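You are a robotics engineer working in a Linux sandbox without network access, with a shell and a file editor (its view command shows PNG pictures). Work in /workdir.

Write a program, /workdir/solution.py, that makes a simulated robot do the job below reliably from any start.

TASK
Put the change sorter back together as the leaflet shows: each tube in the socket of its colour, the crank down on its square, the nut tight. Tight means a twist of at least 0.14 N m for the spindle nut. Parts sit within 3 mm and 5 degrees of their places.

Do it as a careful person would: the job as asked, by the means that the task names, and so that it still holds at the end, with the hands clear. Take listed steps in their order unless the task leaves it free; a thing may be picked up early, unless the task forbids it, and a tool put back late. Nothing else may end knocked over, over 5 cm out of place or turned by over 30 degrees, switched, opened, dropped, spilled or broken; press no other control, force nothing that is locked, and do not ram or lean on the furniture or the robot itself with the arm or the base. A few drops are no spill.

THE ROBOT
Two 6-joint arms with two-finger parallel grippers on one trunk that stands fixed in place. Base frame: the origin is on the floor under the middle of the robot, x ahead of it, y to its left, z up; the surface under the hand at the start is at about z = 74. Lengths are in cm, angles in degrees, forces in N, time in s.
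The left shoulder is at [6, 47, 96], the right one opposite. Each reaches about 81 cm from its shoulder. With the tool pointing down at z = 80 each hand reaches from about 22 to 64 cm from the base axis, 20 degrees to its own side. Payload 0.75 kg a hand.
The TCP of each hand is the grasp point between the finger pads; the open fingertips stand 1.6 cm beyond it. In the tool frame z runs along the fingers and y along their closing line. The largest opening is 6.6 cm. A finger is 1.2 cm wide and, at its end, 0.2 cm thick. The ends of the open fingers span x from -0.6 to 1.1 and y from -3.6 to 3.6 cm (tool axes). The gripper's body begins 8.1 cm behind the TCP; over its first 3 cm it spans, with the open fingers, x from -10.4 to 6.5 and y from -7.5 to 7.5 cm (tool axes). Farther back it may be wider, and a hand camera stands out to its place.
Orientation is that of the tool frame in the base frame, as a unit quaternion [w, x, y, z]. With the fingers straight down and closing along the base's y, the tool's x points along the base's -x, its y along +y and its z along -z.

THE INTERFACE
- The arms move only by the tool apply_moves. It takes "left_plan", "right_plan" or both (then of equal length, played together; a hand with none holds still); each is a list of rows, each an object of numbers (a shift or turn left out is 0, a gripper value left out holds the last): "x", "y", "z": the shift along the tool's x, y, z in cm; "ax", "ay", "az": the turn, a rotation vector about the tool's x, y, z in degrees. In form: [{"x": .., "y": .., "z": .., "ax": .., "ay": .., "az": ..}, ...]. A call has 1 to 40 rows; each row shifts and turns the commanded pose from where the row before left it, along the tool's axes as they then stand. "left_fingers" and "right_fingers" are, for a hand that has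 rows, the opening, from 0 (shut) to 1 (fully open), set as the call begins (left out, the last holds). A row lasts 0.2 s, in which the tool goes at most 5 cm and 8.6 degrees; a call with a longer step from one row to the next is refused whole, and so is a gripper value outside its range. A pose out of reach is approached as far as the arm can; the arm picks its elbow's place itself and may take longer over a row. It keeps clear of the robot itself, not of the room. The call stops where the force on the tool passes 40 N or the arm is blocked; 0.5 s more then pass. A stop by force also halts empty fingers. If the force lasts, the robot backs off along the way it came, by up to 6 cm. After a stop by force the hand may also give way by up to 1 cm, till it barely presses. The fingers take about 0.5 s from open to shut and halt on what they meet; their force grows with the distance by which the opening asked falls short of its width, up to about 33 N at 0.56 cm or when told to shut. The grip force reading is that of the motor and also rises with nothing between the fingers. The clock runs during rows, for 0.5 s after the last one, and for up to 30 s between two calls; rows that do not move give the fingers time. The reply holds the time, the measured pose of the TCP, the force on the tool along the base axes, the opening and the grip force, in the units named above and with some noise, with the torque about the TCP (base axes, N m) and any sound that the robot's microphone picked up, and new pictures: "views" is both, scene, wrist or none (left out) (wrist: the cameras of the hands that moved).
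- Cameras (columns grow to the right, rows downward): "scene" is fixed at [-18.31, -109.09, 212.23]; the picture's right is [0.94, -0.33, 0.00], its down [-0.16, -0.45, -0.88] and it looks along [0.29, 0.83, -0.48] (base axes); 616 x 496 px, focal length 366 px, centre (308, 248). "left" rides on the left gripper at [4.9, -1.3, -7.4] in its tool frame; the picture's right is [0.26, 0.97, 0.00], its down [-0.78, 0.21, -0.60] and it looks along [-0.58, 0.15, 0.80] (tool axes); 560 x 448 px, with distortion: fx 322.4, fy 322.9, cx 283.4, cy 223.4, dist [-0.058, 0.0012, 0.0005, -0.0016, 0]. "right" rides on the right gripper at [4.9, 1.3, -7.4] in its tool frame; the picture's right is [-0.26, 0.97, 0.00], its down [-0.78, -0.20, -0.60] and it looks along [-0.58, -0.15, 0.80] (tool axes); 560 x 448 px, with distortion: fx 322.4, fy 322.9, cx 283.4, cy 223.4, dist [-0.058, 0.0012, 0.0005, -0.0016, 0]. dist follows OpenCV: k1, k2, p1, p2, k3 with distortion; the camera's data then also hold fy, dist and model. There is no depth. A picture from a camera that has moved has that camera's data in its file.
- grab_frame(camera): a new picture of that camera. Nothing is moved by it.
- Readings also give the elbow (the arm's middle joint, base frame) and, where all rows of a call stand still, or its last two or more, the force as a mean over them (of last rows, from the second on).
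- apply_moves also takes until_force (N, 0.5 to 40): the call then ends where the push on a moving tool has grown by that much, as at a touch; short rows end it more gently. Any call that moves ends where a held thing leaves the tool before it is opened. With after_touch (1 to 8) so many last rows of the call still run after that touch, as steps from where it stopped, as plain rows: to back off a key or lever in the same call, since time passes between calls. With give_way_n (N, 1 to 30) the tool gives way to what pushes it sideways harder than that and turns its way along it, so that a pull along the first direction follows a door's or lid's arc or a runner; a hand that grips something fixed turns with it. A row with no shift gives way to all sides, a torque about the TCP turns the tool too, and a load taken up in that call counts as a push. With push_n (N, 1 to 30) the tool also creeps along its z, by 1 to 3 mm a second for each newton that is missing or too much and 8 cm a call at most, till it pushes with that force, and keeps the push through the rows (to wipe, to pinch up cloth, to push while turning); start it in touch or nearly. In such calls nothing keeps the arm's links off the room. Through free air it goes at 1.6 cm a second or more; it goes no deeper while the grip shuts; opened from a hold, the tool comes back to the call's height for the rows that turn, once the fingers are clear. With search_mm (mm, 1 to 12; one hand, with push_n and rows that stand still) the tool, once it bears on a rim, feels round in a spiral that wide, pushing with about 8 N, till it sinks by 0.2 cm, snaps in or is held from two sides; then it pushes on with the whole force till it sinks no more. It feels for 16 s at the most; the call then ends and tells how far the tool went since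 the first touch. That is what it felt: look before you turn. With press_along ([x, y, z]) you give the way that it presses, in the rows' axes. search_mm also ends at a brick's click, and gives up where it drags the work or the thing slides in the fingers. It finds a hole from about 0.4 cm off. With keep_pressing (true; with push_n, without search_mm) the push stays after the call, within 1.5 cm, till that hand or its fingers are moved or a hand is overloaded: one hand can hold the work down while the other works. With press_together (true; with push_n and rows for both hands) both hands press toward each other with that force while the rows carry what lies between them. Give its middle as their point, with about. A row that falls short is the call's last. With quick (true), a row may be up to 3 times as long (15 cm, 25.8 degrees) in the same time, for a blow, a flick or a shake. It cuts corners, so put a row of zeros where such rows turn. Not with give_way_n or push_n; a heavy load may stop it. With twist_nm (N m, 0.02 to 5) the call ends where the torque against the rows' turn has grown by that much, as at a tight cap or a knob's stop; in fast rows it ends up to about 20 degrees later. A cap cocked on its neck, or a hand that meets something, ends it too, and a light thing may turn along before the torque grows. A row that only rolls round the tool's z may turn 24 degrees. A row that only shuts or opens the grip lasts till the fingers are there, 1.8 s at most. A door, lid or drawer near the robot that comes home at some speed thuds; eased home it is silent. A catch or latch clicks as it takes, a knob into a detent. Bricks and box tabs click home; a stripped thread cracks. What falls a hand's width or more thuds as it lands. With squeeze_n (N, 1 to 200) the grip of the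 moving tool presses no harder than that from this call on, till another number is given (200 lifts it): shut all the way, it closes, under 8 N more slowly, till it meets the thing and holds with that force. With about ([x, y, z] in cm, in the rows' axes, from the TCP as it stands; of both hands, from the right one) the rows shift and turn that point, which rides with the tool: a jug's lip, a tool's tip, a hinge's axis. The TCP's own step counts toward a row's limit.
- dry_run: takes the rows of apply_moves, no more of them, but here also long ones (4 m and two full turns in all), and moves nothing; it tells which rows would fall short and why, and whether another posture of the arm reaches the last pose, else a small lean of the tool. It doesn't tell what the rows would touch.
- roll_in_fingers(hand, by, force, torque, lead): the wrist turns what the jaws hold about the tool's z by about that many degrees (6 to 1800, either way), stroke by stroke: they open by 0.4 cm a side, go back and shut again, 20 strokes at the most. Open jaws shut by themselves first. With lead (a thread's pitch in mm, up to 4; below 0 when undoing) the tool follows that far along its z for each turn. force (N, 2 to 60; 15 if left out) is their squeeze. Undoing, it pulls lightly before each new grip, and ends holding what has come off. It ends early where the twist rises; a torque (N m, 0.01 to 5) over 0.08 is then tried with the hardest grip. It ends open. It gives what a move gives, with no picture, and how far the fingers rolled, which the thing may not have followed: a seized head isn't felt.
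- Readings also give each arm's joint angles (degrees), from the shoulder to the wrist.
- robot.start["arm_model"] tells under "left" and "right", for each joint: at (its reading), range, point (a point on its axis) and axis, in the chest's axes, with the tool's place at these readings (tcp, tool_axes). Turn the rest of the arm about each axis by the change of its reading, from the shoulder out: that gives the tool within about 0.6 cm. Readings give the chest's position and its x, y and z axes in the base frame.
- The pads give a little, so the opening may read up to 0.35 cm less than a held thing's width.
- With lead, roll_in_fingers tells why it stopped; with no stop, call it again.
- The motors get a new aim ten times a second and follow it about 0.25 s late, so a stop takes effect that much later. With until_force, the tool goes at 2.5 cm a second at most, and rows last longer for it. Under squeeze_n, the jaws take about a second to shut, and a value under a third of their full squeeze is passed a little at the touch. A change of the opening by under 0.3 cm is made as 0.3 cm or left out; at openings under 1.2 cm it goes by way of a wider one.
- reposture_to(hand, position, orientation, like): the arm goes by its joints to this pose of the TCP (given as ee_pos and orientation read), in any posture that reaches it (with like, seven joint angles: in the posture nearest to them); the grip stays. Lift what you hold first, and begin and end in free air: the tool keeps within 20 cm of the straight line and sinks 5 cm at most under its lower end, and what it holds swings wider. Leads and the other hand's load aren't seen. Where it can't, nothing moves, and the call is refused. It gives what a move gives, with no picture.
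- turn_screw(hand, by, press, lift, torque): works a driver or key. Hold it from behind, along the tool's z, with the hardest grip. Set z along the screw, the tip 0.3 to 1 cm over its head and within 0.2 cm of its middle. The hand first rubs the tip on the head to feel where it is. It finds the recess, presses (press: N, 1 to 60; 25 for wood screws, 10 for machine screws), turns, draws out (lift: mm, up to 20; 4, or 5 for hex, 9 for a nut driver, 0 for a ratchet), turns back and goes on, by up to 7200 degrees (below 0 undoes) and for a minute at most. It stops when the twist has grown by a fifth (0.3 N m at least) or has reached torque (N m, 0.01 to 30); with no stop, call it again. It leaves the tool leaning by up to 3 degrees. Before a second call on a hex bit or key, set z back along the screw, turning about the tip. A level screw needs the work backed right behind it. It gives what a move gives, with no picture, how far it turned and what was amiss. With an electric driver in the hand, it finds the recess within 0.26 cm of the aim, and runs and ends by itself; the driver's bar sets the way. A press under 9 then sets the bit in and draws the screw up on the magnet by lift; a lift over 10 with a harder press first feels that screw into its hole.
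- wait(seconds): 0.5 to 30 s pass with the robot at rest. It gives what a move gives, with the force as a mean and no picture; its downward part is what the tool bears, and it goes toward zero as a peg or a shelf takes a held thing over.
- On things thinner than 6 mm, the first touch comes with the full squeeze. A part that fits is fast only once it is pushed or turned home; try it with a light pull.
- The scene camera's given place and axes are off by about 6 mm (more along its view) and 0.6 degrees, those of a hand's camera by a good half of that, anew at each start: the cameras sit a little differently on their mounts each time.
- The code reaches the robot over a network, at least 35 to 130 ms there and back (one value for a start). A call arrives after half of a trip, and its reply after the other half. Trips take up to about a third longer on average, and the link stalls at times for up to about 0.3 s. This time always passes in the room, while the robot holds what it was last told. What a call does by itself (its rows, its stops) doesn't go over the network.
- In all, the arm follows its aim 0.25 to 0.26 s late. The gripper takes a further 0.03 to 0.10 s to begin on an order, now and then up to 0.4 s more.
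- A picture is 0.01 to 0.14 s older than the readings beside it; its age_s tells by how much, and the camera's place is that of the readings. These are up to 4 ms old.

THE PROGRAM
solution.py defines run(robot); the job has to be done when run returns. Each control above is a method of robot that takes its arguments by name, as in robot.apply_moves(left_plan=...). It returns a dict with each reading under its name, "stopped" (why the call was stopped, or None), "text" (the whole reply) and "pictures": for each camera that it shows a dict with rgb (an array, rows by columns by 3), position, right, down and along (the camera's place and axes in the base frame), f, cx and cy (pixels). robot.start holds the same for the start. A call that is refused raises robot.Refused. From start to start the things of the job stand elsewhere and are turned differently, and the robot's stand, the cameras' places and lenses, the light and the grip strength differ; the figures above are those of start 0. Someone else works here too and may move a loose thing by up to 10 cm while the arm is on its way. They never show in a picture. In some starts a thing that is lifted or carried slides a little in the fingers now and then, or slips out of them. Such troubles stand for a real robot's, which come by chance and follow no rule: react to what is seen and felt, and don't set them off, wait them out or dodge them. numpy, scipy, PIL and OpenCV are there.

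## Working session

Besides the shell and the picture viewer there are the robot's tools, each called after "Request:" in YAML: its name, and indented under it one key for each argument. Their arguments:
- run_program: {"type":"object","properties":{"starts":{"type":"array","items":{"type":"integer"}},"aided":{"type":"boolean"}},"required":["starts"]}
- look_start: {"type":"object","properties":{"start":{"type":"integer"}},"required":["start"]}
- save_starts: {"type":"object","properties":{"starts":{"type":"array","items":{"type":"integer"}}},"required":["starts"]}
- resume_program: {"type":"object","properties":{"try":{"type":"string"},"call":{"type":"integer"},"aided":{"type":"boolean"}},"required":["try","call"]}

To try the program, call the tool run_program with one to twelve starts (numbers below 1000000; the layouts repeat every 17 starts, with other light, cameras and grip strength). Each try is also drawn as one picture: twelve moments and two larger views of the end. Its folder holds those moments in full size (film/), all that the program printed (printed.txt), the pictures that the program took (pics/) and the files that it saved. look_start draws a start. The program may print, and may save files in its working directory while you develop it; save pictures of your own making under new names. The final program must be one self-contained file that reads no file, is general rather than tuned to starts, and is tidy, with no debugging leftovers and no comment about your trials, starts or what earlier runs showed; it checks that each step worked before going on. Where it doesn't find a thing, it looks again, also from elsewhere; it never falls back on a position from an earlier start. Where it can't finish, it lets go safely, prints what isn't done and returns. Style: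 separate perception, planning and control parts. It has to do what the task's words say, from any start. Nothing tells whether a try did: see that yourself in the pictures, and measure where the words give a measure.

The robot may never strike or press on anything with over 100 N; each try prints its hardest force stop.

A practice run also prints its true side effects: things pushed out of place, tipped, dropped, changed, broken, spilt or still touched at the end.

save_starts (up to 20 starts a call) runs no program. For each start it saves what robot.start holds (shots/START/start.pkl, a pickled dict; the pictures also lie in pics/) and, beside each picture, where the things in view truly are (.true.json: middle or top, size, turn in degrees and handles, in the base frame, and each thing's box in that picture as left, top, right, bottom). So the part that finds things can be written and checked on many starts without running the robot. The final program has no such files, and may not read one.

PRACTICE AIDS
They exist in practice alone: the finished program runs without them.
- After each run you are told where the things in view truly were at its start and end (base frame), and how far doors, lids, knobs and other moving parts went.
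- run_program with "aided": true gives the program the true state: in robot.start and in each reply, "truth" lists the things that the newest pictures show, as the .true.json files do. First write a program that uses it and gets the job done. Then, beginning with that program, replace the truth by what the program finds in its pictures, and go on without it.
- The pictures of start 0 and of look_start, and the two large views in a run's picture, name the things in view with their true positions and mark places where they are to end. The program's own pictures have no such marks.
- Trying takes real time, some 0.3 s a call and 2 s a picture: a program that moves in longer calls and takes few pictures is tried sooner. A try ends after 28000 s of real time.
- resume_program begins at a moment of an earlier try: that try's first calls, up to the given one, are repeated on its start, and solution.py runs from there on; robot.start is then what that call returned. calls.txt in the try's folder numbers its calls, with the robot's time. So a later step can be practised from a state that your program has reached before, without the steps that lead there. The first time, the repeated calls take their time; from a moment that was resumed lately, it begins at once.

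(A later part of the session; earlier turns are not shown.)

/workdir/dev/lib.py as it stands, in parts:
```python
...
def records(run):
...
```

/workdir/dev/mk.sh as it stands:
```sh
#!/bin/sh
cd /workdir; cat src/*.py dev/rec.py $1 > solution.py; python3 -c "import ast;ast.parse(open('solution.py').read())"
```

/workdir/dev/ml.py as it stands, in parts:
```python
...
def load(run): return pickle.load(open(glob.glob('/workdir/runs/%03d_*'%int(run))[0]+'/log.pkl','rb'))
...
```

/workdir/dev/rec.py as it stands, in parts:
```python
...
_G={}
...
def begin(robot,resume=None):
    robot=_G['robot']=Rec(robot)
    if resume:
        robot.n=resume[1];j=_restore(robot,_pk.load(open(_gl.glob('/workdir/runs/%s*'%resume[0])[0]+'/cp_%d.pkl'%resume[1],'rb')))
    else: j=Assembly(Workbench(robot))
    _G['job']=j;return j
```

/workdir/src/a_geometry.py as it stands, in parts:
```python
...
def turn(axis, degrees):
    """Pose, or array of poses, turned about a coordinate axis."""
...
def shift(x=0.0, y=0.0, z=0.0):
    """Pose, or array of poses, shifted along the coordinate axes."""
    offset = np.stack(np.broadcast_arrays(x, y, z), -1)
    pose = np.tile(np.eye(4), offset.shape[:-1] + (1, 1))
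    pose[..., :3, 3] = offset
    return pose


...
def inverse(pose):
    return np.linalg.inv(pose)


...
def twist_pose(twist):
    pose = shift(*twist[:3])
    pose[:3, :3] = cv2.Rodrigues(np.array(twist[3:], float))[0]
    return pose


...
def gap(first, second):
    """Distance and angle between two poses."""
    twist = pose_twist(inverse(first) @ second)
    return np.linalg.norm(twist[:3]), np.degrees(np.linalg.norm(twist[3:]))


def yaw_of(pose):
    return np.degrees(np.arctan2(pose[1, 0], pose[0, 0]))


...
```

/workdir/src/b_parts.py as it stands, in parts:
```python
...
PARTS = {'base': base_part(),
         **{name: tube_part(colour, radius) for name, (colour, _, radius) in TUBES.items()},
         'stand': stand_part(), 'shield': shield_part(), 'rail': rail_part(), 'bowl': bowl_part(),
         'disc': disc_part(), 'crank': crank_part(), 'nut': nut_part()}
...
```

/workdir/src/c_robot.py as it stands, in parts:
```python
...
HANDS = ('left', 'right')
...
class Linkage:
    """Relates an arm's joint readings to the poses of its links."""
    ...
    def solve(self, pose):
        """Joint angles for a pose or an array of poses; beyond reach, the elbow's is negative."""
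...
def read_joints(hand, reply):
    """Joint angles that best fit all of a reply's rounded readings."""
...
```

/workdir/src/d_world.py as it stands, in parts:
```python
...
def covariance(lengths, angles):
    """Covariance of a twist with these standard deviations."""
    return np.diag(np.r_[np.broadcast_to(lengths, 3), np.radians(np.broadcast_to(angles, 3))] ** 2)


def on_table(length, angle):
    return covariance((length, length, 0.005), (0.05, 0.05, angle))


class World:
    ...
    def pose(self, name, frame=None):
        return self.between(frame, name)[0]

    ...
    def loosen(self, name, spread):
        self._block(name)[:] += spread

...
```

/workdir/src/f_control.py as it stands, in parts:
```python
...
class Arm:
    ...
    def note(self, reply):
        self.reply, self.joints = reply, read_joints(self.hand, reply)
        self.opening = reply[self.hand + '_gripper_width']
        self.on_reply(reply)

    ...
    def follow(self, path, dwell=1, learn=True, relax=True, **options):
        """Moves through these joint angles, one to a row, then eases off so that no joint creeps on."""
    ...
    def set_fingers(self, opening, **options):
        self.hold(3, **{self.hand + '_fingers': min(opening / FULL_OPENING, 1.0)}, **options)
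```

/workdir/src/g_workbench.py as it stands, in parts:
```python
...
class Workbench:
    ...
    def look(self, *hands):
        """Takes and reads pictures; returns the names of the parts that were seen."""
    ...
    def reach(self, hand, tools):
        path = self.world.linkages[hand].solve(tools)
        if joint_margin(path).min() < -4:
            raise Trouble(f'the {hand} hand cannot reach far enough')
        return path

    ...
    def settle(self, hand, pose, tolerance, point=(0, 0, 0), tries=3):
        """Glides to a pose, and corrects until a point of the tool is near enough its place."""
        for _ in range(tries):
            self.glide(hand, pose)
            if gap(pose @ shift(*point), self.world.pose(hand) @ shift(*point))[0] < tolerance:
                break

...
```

View /workdir/v/a.png

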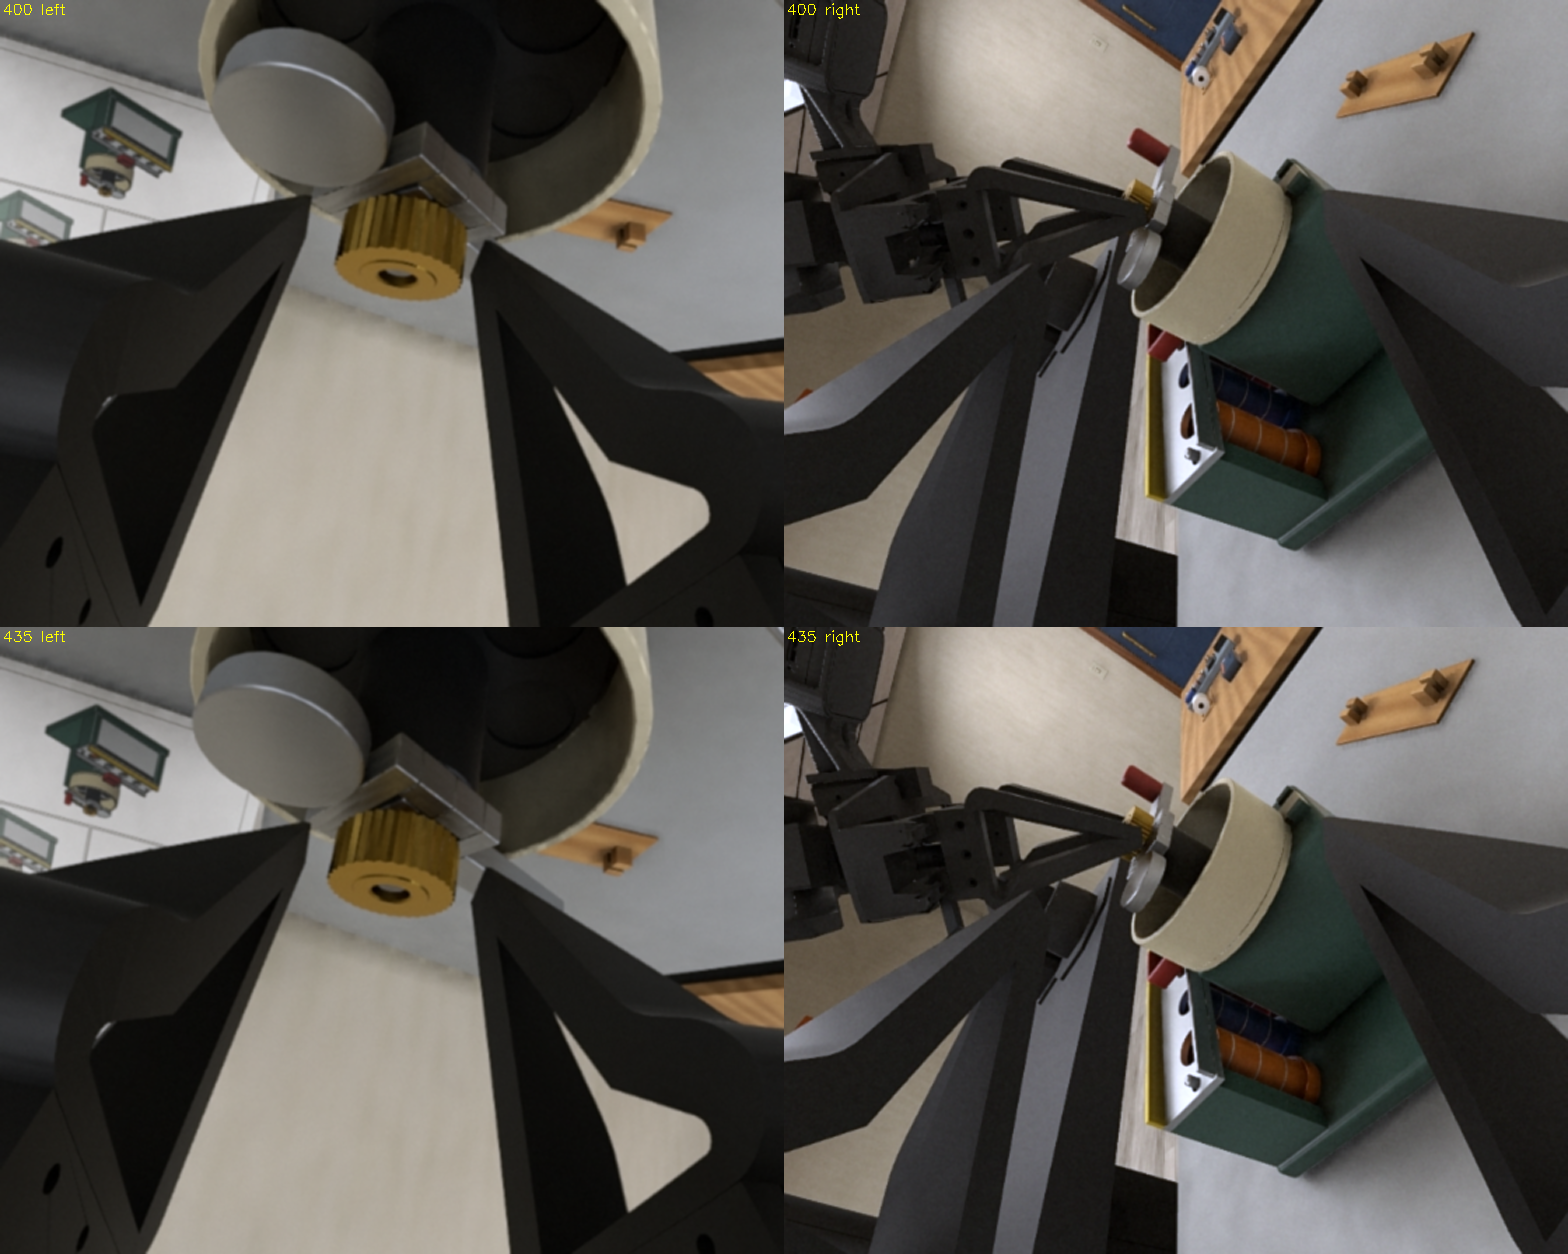

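```bash
cd /workdir && cat > dev/e17.py <<'E'
def tru(r):
    return [(np.round(t['centre'],2).tolist(),t['yaw']) for t in (r.get('truth') or []) if isinstance(t,dict) and ('nut' in t['name'] or 'base' in t['name'])]
def run(robot):
    j=begin(robot,('028_start41',466));b=j.bench;w=j.world;R=_G['robot']
    try:
        hand,span,place=j.memo['hand'],j.memo['span'],j.memo['place'];arm=b.arms[hand];L=w.linkages[hand]
        g=inverse(w.pose('nut')@turn('z',-span))@w.pose(hand);grasp=min(PARTS['nut'].grasps,key=lambda x:gap(x.pose,g)[1])
        def height(): return (inverse(place)@w.pose('nut','base'))[2,3]
        def tool(a,up=0): return w.pose('base')@place@shift(z=height()+up)@turn('z',-a)@grasp.pose
        def wrench(r=None):
            r=r or R.last;return r[hand+'_wrist_torque'],'j6 %.2f'%(r[hand+'_wrist_torque']@w.pose(hand)[:3,2]),r[hand+'_force'],arm.opening,r[hand+'_gripper_force'],[l for l in r['text'].split('\n') if 'sound' in l or 'stop' in l]
        at=span
        for sq,tw in [(0,None),(6,None),(9,None),(12,None),(12,.1),(12,.2),(16,None),(16,.2),(22,None),(22,.3),(200,None)]:
            arm.follow(b.reach(hand,np.array([tool(a,.3) for a in np.arange(at,29,-5)])))
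            w.loosen('base',on_table(.1,.7));w.loosen('nut',covariance((0,0,.05),0));b.look(*HANDS)
            note('back',height(),tru(R.last))
            b.settle(hand,tool(30),.12,tries=2)
            if sq: arm.set_fingers(0,squeeze_n=sq)
            note('  shut',sq,tw,*wrench())
            for at in ((50,70,90) if tw is None else (90,)):
                try:
                    rows=b.reach(hand,np.array([tool(a) for a in np.arange(at-20 if tw is None else 30,at+1,4)]))
                    arm.follow(rows,learn=False,relax=False,**({'twist_nm':tw} if tw else {}));note('  turned',at,*wrench())
                except Trouble as e: note('  stop',e,yaw_of(inverse(place)@w.pose(hand,'base')@inverse(grasp.pose)));at=-yaw_of(inverse(place)@w.pose(hand,'base')@inverse(grasp.pose))
            arm.set_fingers(4.0);at=max(at,30)
        b.look(*HANDS);note('end',height(),tru(R.last))
    except (Trouble,Defeat) as e: note('TROUBLE',e)
    except Exception: note(_tb.format_exc())
E
dev/mk.sh dev/e17.py
```

```text
(no output)
```

Request:
resume_program:
  try: "028_start41"
  call: 466
  aided: true

```text
start 41: the program ran to its end; ended at 1352 s after 89 calls; force stops 0; side effects: none; picture: runs/029_start41/film.png
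truly, at the start (base frame, cm): change sorter base middle [46.0, 2.3, 83.5], turned -86.0 degrees; dime tube middle [29.9, 31.3, 77.7], turned 167.0 degrees; penny tube middle [51.0, 29.9, 77.7], turned -18.0 degrees; nickel tube middle [32.1, 21.6, 77.7], turned -146.0 degrees; quarter tube middle [50.6, 43.5, 77.7], turned -39.0 degrees; front shield middle [62.1, 26.9, 78.2], turned -64.0 degrees; coin rail middle [42.3, 25.4, 74.8], turned -94.0 degrees; hopper bowl middle [41.8, -20.8, 75.9], turned 121.0 degrees; pocket disc middle [59.7, -34.0, 76.7], turned 85.0 degrees; hand crank middle [36.6, -37.0, 75.6], turned -76.0 degrees; spindle nut middle [28.9, -6.1, 74.7], turned 80.0 degrees; shield stand middle [62.3, 27.0, 75.1], turned -64.0 degrees
truly, at the end (base frame, cm): change sorter base middle [46.4, 2.9, 83.5], turned -83.0 degrees; penny tube middle [40.9, 4.2, 79.7], turned -73.0 degrees; nickel tube middle [41.3, 0.5, 79.7], turned 120.0 degrees; quarter tube middle [41.8, -3.3, 79.7], turned -139.0 degrees; front shield middle [38.5, 1.8, 79.8], turned -83.0 degrees; coin rail middle [40.2, 2.1, 84.6], turned -83.0 degrees; hopper bowl middle [47.7, 3.0, 87.7], turned -84.0 degrees; pocket disc middle [48.1, 3.0, 89.0], turned -173.0 degrees; hand crank middle [48.0, 3.8, 92.5], turned 99.0 degrees; spindle nut middle [48.0, 3.1, 92.5], turned 132.0 degrees; leaflet middle [83.6, -15.2, 87.3], turned -77.0 degrees; shield stand middle [62.4, 27.0, 75.1], turned -64.0 degrees
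```

```bash
cd /workdir && cut -c1-220 runs/029*/log.txt | head -90
```

```text
468 1176 back 0.27 [([46.2, 2.7, 83.5], -84.0), ([47.9, 2.8, 92.5], 142.0)]
470 1179   shut 0 None [-0.09, 0.0, 0.0] j6 -0.05 [0.1, 1.4, 0.0] 4.03 0.00 []
471 1181   turned 50 [0.0, 0.04, 0.05] j6 -0.05 [4.2, -4.6, -1.6] 4.03 0.00 []
472 1183   turned 70 [-0.07, -0.05, 0.07] j6 -0.06 [2.9, -4.2, -1.0] 4.03 0.00 []
473 1185   turned 90 [-0.02, -0.05, 0.05] j6 -0.02 [-4.4, 4.2, -0.7] 4.03 0.00 []
476 1191 back 0.26 [([46.2, 2.7, 83.5], -84.0), ([47.9, 2.8, 92.5], 142.0)]
478 1195   shut 6 None [0.08, 0.09, 0.0] j6 0.04 [0.2, -2.2, 0.2] 2.75 7.10 []
479 1197   turned 50 [0.01, 0.04, 0.17] j6 -0.14 [4.3, -7.0, -1.4] 2.73 6.50 []
480 1199   turned 70 [-0.05, -0.06, 0.05] j6 -0.03 [2.5, -3.4, -1.0] 2.71 5.90 []
481 1201   turned 90 [0.03, -0.04, 0.13] j6 -0.08 [-5.3, 3.6, 2.2] 2.75 6.60 []
484 1208 back 0.26 [([46.2, 2.7, 83.5], -84.0), ([47.9, 2.8, 92.5], 142.0)]
487 1213   shut 9 None [-0.1, -0.09, 0.0] j6 -0.05 [0.2, 1.0, 0.3] 2.75 8.00 []
488 1215   turned 50 [0.06, 0.04, 0.18] j6 -0.13 [5.3, -8.0, 0.1] 2.73 6.90 []
489 1217   turned 70 [0.03, -0.05, 0.05] j6 -0.01 [2.5, -3.6, 0.5] 2.71 6.20 []
490 1219   turned 90 [0.02, -0.07, 0.14] j6 -0.07 [-5.6, 4.4, 1.5] 2.75 8.00 []
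493 1226 back 0.26 [([46.2, 2.7, 83.5], -84.0), ([47.9, 2.8, 92.5], 142.0)]
496 1231   shut 12 None [0.11, -0.04, 0.15] j6 -0.06 [0.3, -0.1, 0.6] 2.75 10.00 []
497 1233   turned 50 [0.1, -0.01, 0.22] j6 -0.13 [4.3, -7.2, -3.0] 2.73 10.30 []
498 1235   turned 70 [0.06, -0.1, 0.04] j6 0.03 [2.0, -2.9, -2.4] 2.68 9.20 []
499 1237   turned 90 [0.0, -0.06, 0.17] j6 -0.11 [-5.7, 2.9, 2.0] 2.75 11.70 []
502 1244 back 0.26 [([46.2, 2.7, 83.5], -84.0), ([47.9, 2.8, 92.5], 142.0)]
505 1249   shut 12 0.10 [0.01, -0.07, -0.07] j6 0.07 [0.4, -0.1, -1.1] 2.75 10.20 []
506 1253   turned 90 [0.04, -0.06, 0.17] j6 -0.10 [-3.8, 3.1, 1.2] 2.75 11.50 []
509 1260 back 0.26 [([46.2, 2.7, 83.5], -84.0), ([47.9, 2.8, 92.5], 142.0)]
511 1263   shut 12 0.20 [-0.13, -0.1, -0.01] j6 -0.06 [-0.5, -0.4, -0.3] 2.75 9.90 []
512 1268   turned 90 [0.04, -0.13, 0.12] j6 -0.02 [-4.9, 3.2, 2.4] 2.75 11.20 []
515 1274 back 0.26 [([46.2, 2.7, 83.5], -84.0), ([47.9, 2.8, 92.5], 142.0)]
517 1278   shut 16 None [0.04, 0.04, 0.0] j6 0.02 [0.1, -1.5, 0.2] 2.73 15.00 []
518 1280   turned 50 [0.06, -0.01, 0.2] j6 -0.13 [5.6, -7.2, -1.2] 2.71 13.90 []
519 1282   turned 70 [0.04, -0.1, 0.02] j6 0.04 [0.0, -0.8, -2.3] 2.68 13.30 []
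520 1284   turned 90 [0.01, -0.06, 0.2] j6 -0.13 [-3.4, 1.7, 1.5] 2.73 14.80 []
523 1290 back 0.26 [([46.2, 2.7, 83.5], -84.0), ([47.9, 2.8, 92.5], 139.0)]
526 1294   shut 16 0.20 [-0.01, -0.08, -0.09] j6 0.08 [0.8, -0.4, -0.1] 2.73 14.80 []
527 1300   turned 90 [-0.03, -0.12, 0.3] j6 -0.19 [-4.3, 2.0, 0.7] 2.71 14.60 []
530 1306 back 0.25 [([46.2, 2.7, 83.5], -84.0), ([47.9, 2.8, 92.5], 132.0)]
533 1311   shut 22 None [0.0, 0.03, -0.08] j6 0.06 [-0.6, 0.5, -0.6] 2.68 18.80 []
534 1313   turned 50 [0.04, 0.1, 0.15] j6 -0.13 [5.7, -6.8, -2.0] 2.66 18.50 []
535 1315   turned 70 [0.09, -0.02, 0.16] j6 -0.09 [5.0, -6.4, -1.7] 2.73 19.90 []
536 1317   turned 90 [0.02, 0.02, 0.25] j6 -0.21 [-2.9, 1.9, 0.8] 2.68 18.70 []
539 1323 back 0.25 [([46.2, 2.7, 83.5], -84.0), ([47.9, 2.8, 92.5], 131.0)]
542 1328   shut 22 0.30 [-0.08, 0.06, -0.02] j6 -0.04 [2.2, -2.5, 0.0] 2.66 19.70 []
544 1333   stop the left arm was stopped (stopped in row 12 (left hand): the held thing left the tool; the commanded pose is now the measured one) -74.40
547 1339 back 0.24 [([46.4, 2.9, 83.5], -83.0), ([48.0, 3.1, 92.5], 132.0)]
550 1343   shut 200 None [0.04, 0.08, 0.03] j6 -0.01 [-2.1, 1.3, -0.7] 2.66 32.20 []
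551 1345   turned 50 [0.08, -0.02, 0.17] j6 -0.09 [5.2, -6.5, -2.0] 2.66 33.30 []
552 1347   turned 70 [0.02, -0.1, 0.32] j6 -0.21 [1.7, -3.5, -2.1] 2.68 32.80 []
553 1349   turned 90 [-0.01, -0.13, 0.53] j6 -0.37 [-6.2, 3.7, 1.5] 2.66 33.20 []
555 1352 end 0.24 [([46.4, 2.9, 83.5], -83.0), ([48.0, 3.1, 92.5], 132.0)]
```

```bash
cd /workdir; cat > dev/k6.py <<'E'
from lib import *
# joint-space command vs result, per call
def series(run,hand,cp=None):
    R=records(run);L=Linkage(hand);out=[];n=0
    if cp: cmd=pickle.load(open(cp,'rb'))['arms'][hand]['command'];n=int(cp.split('_')[-1][:-4]);T=L.tool(cmd)
    for x in R:
        if x[0] in('note','start'): continue
        n+=1
        if x[0]=='reposture_to' and x[1]['hand']==hand:
            q=x[1]['orientation'];T=shift(*x[1]['position']);T[:3,:3]=Rotation.from_quat(np.roll(q,-1)).as_matrix();out.append((n,[L.solve(T)],read_joints(hand,x[2]),x[2]['clock'],x[2]))
        if x[0]=='apply_moves' and hand+'_plan' in x[1]:
            cs=[]
            for r in x[1][hand+'_plan']:
                T=T@twist_pose(np.r_[[r.get(k,0) for k in 'xyz'],np.radians([r.get(k,0) for k in('ax','ay','az')])]);cs.append(L.solve(T))
            out.append((n,cs,read_joints(hand,x[2]),x[2]['clock'],x[2]))
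    return out
if __name__=='__main__':
    S=series('028_start41','left','/workdir/runs/027_start41/cp_260.pkl');prev=None
    for n,cs,q,t,r in S:
        if 328<=n<=362: print(n,len(cs),'%.1f'%t,'move',q-prev,'q-cmd',q-cs[-1],'peak',cs[-2]-cs[-1] if len(cs)>1 else '',r['left_gripper_width'])
        prev=q
E
python3 dev/k6.py
```

```text
328 3 774.8 move [-0.01  0.04 -0.09 -0.    0.04  0.  ] q-cmd [-0.21  1.    0.6   0.24  0.41 -0.12] peak [0. 0. 0. 0. 0. 0.] 3.96
329 23 780.1 move [ -22.06    1.72   -3.13   68.42    2.15 -156.8 ] q-cmd [-0.05  1.84  0.22 -0.27  0.03  0.24] peak [-0.33  1.22 -1.16  0.23  0.61 -0.13] 3.96
330 1 780.9 move [0. 0. 0. 0. 0. 0.] q-cmd [-0.05  1.84  0.22 -0.27  0.03  0.24] peak  3.96
331 3 782.6 move [ 0.08 -0.64  0.15 -0.12  0.12 -0.2 ] q-cmd [-0.01  1.28  0.43 -0.36  0.1   0.19] peak [ 0.18 -1.21 -0.93 -0.09  0.63 -0.14] 3.96
332 3 783.8 move [-0.    0.79 -0.11  0.01 -0.29 -0.1 ] q-cmd [-0.02  1.87  0.32 -0.36 -0.19  0.09] peak [-0.05  1.08 -1.17  0.14  0.03  0.02] 3.96
333 3 786.1 move [-0.01 -0.11  0.1  -0.1   0.42 -0.1 ] q-cmd [-0.03  1.76  0.42 -0.46  0.23 -0.01] peak [0. 0. 0. 0. 0. 0.] 2.68
334 28 792.3 move [ 21.99  -2.11   3.49 -67.9   -2.72 157.1 ] q-cmd [-0.24  0.87  1.09  0.63  0.09 -0.17] peak [0. 0. 0. 0. 0. 0.] 2.73
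335 3 794.6 move [ 0.01 -0.   -0.01 -0.   -0.01  0.  ] q-cmd [-0.23  0.87  1.08  0.63  0.09 -0.17] peak [0. 0. 0. 0. 0. 0.] 4.03
336 23 799.9 move [ -21.93    1.75   -3.91   67.93    3.11 -156.4 ] q-cmd [ 0.07  1.49  0.01 -0.42  0.6   0.66] peak [-0.33  1.04 -1.18  0.23  0.63 -0.14] 4.03
337 1 800.7 move [-0.   -0.01 -0.    0.    0.    0.  ] q-cmd [ 0.07  1.49  0.01 -0.42  0.61  0.66] peak  4.03
338 3 802.4 move [-0.03  1.02 -0.08  0.28 -0.83 -0.4 ] q-cmd [ 0.08  2.28 -0.01 -0.29 -0.04  0.68] peak [-0.21  1.05  0.23  0.24 -0.6  -0.17] 4.03
339 3 803.7 move [ 0.   -0.73  0.59 -0.    0.56 -0.3 ] q-cmd [ 0.08  1.8   0.58 -0.25  0.33  0.45] peak [-0.13 -1.01  1.03 -0.18  0.49 -0.17] 4.03
340 3 805.9 move [-0.01 -0.04  0.36 -0.01 -0.49 -0.3 ] q-cmd [ 0.07  1.75  0.94 -0.26 -0.16  0.15] peak [0. 0. 0. 0. 0. 0.] 2.75
341 28 812.2 move [ 21.79  -2.04   3.03 -68.1   -2.57 156.8 ] q-cmd [-0.35  1.09  0.64  0.64  0.39 -0.44] peak [0. 0. 0. 0. 0. 0.] 2.75
342 3 814.4 move [0. 0. 0. 0. 0. 0.] q-cmd [-0.35  1.09  0.64  0.64  0.39 -0.44] peak [0. 0. 0. 0. 0. 0.] 4.05
343 23 819.7 move [ -21.82    1.74   -3.85   68.      3.04 -156.3 ] q-cmd [ 0.05  1.46  0.09 -0.3   0.35  0.58] peak [-0.34  1.01 -1.16  0.23  0.48 -0.17] 4.05
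344 1 820.5 move [0. 0. 0. 0. 0. 0.] q-cmd [ 0.05  1.46  0.09 -0.3   0.35  0.58] peak  4.05
345 3 822.2 move [-0.06  0.02  1.97  0.22 -1.04 -0.8 ] q-cmd [-0.01  1.5   1.56 -0.08 -0.29 -0.14] peak [-0.    1.04  1.16 -0.03 -0.47 -0.15] 4.05
346 3 823.5 move [ 0.02 -0.02 -0.21 -0.39  0.37  0.  ] q-cmd [ 0.01  1.45  1.79 -0.47 -0.16 -0.14] peak [ 0.16  0.91 -0.89 -0.23  0.35  0.17] 4.05
347 3 825.7 move [-0.02 -0.02 -0.08  0.09 -0.35 -0.2 ] q-cmd [-0.01  1.42  1.72 -0.38 -0.51 -0.34] peak [0. 0. 0. 0. 0. 0.] 2.73
348 28 832.0 move [ 21.76  -1.86   2.8  -67.92  -2.6  158.4 ] q-cmd [-0.47  0.67  1.8   0.63 -0.35 -0.05] peak [0. 0. 0. 0. 0. 0.] 2.75
349 3 834.2 move [ 0.    0.02 -0.07  0.01  0.02  0.  ] q-cmd [-0.47  0.69  1.73  0.64 -0.32 -0.05] peak [0. 0. 0. 0. 0. 0.] 3.96
350 23 839.5 move [ -21.74    1.9    -4.53   68.01    3.55 -157.3 ] q-cmd [ 0.02  1.48  0.18 -0.33  0.4   0.45] peak [-0.34  1.05 -1.03  0.18  0.37 -0.38] 3.96
351 1 840.4 move [0. 0. 0. 0. 0. 0.] q-cmd [ 0.02  1.48  0.18 -0.33  0.4   0.45] peak  3.96
352 3 842.1 move [-0.07 -0.27  0.76  0.12 -0.51 -0.6 ] q-cmd [-0.09  1.11  0.6  -0.22  0.13 -0.02] peak [ 0.13  1.05  0.97 -0.03 -0.34 -0.41] 3.96
353 3 843.3 move [ 0.17  0.57 -0.52 -0.23  0.45  0.5 ] q-cmd [ 0.08  1.52  0.14 -0.45  0.54  0.35] peak [ 0.34  1.07 -0.94 -0.17  0.28  0.38] 3.96
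354 3 845.3 move [ 0.02 -0.01 -0.55  0.12  0.54  0.  ] q-cmd [ 0.1   1.51 -0.41 -0.34  1.08  0.35] peak [0. 0. 0. 0. 0. 0.] 2.73
355 28 851.6 move [ 21.59  -2.01   4.22 -68.2   -3.69 157.1 ] q-cmd [-0.48  0.64  0.58  0.4   0.28 -0.31] peak [0. 0. 0. 0. 0. 0.] 2.75
356 3 853.9 move [ 0.    0.   -0.01 -0.    0.01  0.  ] q-cmd [-0.48  0.64  0.57  0.4   0.29 -0.31] peak [0. 0. 0. 0. 0. 0.] 4.05
357 23 859.1 move [ -21.81    2.09   -3.78   68.2     3.01 -157.5 ] q-cmd [-0.07  1.63 -0.08 -0.35  0.42  0.01] peak [-0.32  1.06 -0.89  0.15  0.32 -0.35] 4.05
358 1 860.0 move [ 0.01  0.   -0.01 -0.01 -0.01  0.  ] q-cmd [-0.06  1.64 -0.08 -0.36  0.41  0.01] peak  4.05
359 3 861.6 move [ 0.07 -0.    0.59 -0.   -0.71  0.4 ] q-cmd [-0.1   1.74  0.26 -0.33 -0.16  0.38] peak [ 0.3  -1.05  0.85 -0.05 -0.3   0.33] 4.05
360 3 862.9 move [-0.04 -0.01 -0.61  0.09  0.6  -0.2 ] q-cmd [-0.18  1.82 -0.3  -0.24  0.24  0.28] peak [ 0.23 -1.11 -0.82 -0.05  0.2  -0.28] 4.05
361 3 865.1 move [ 0.1   0.01 -0.01 -0.09  0.58  0.  ] q-cmd [-0.08  1.83 -0.31 -0.34  0.82  0.28] peak [0. 0. 0. 0. 0. 0.] 2.73
362 28 871.3 move [ 21.74  -2.56   4.82 -68.19  -4.15 157.3 ] q-cmd [-0.54  0.44  1.12  0.45 -0.12 -0.23] peak [0. 0. 0. 0. 0. 0.] 2.73
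```

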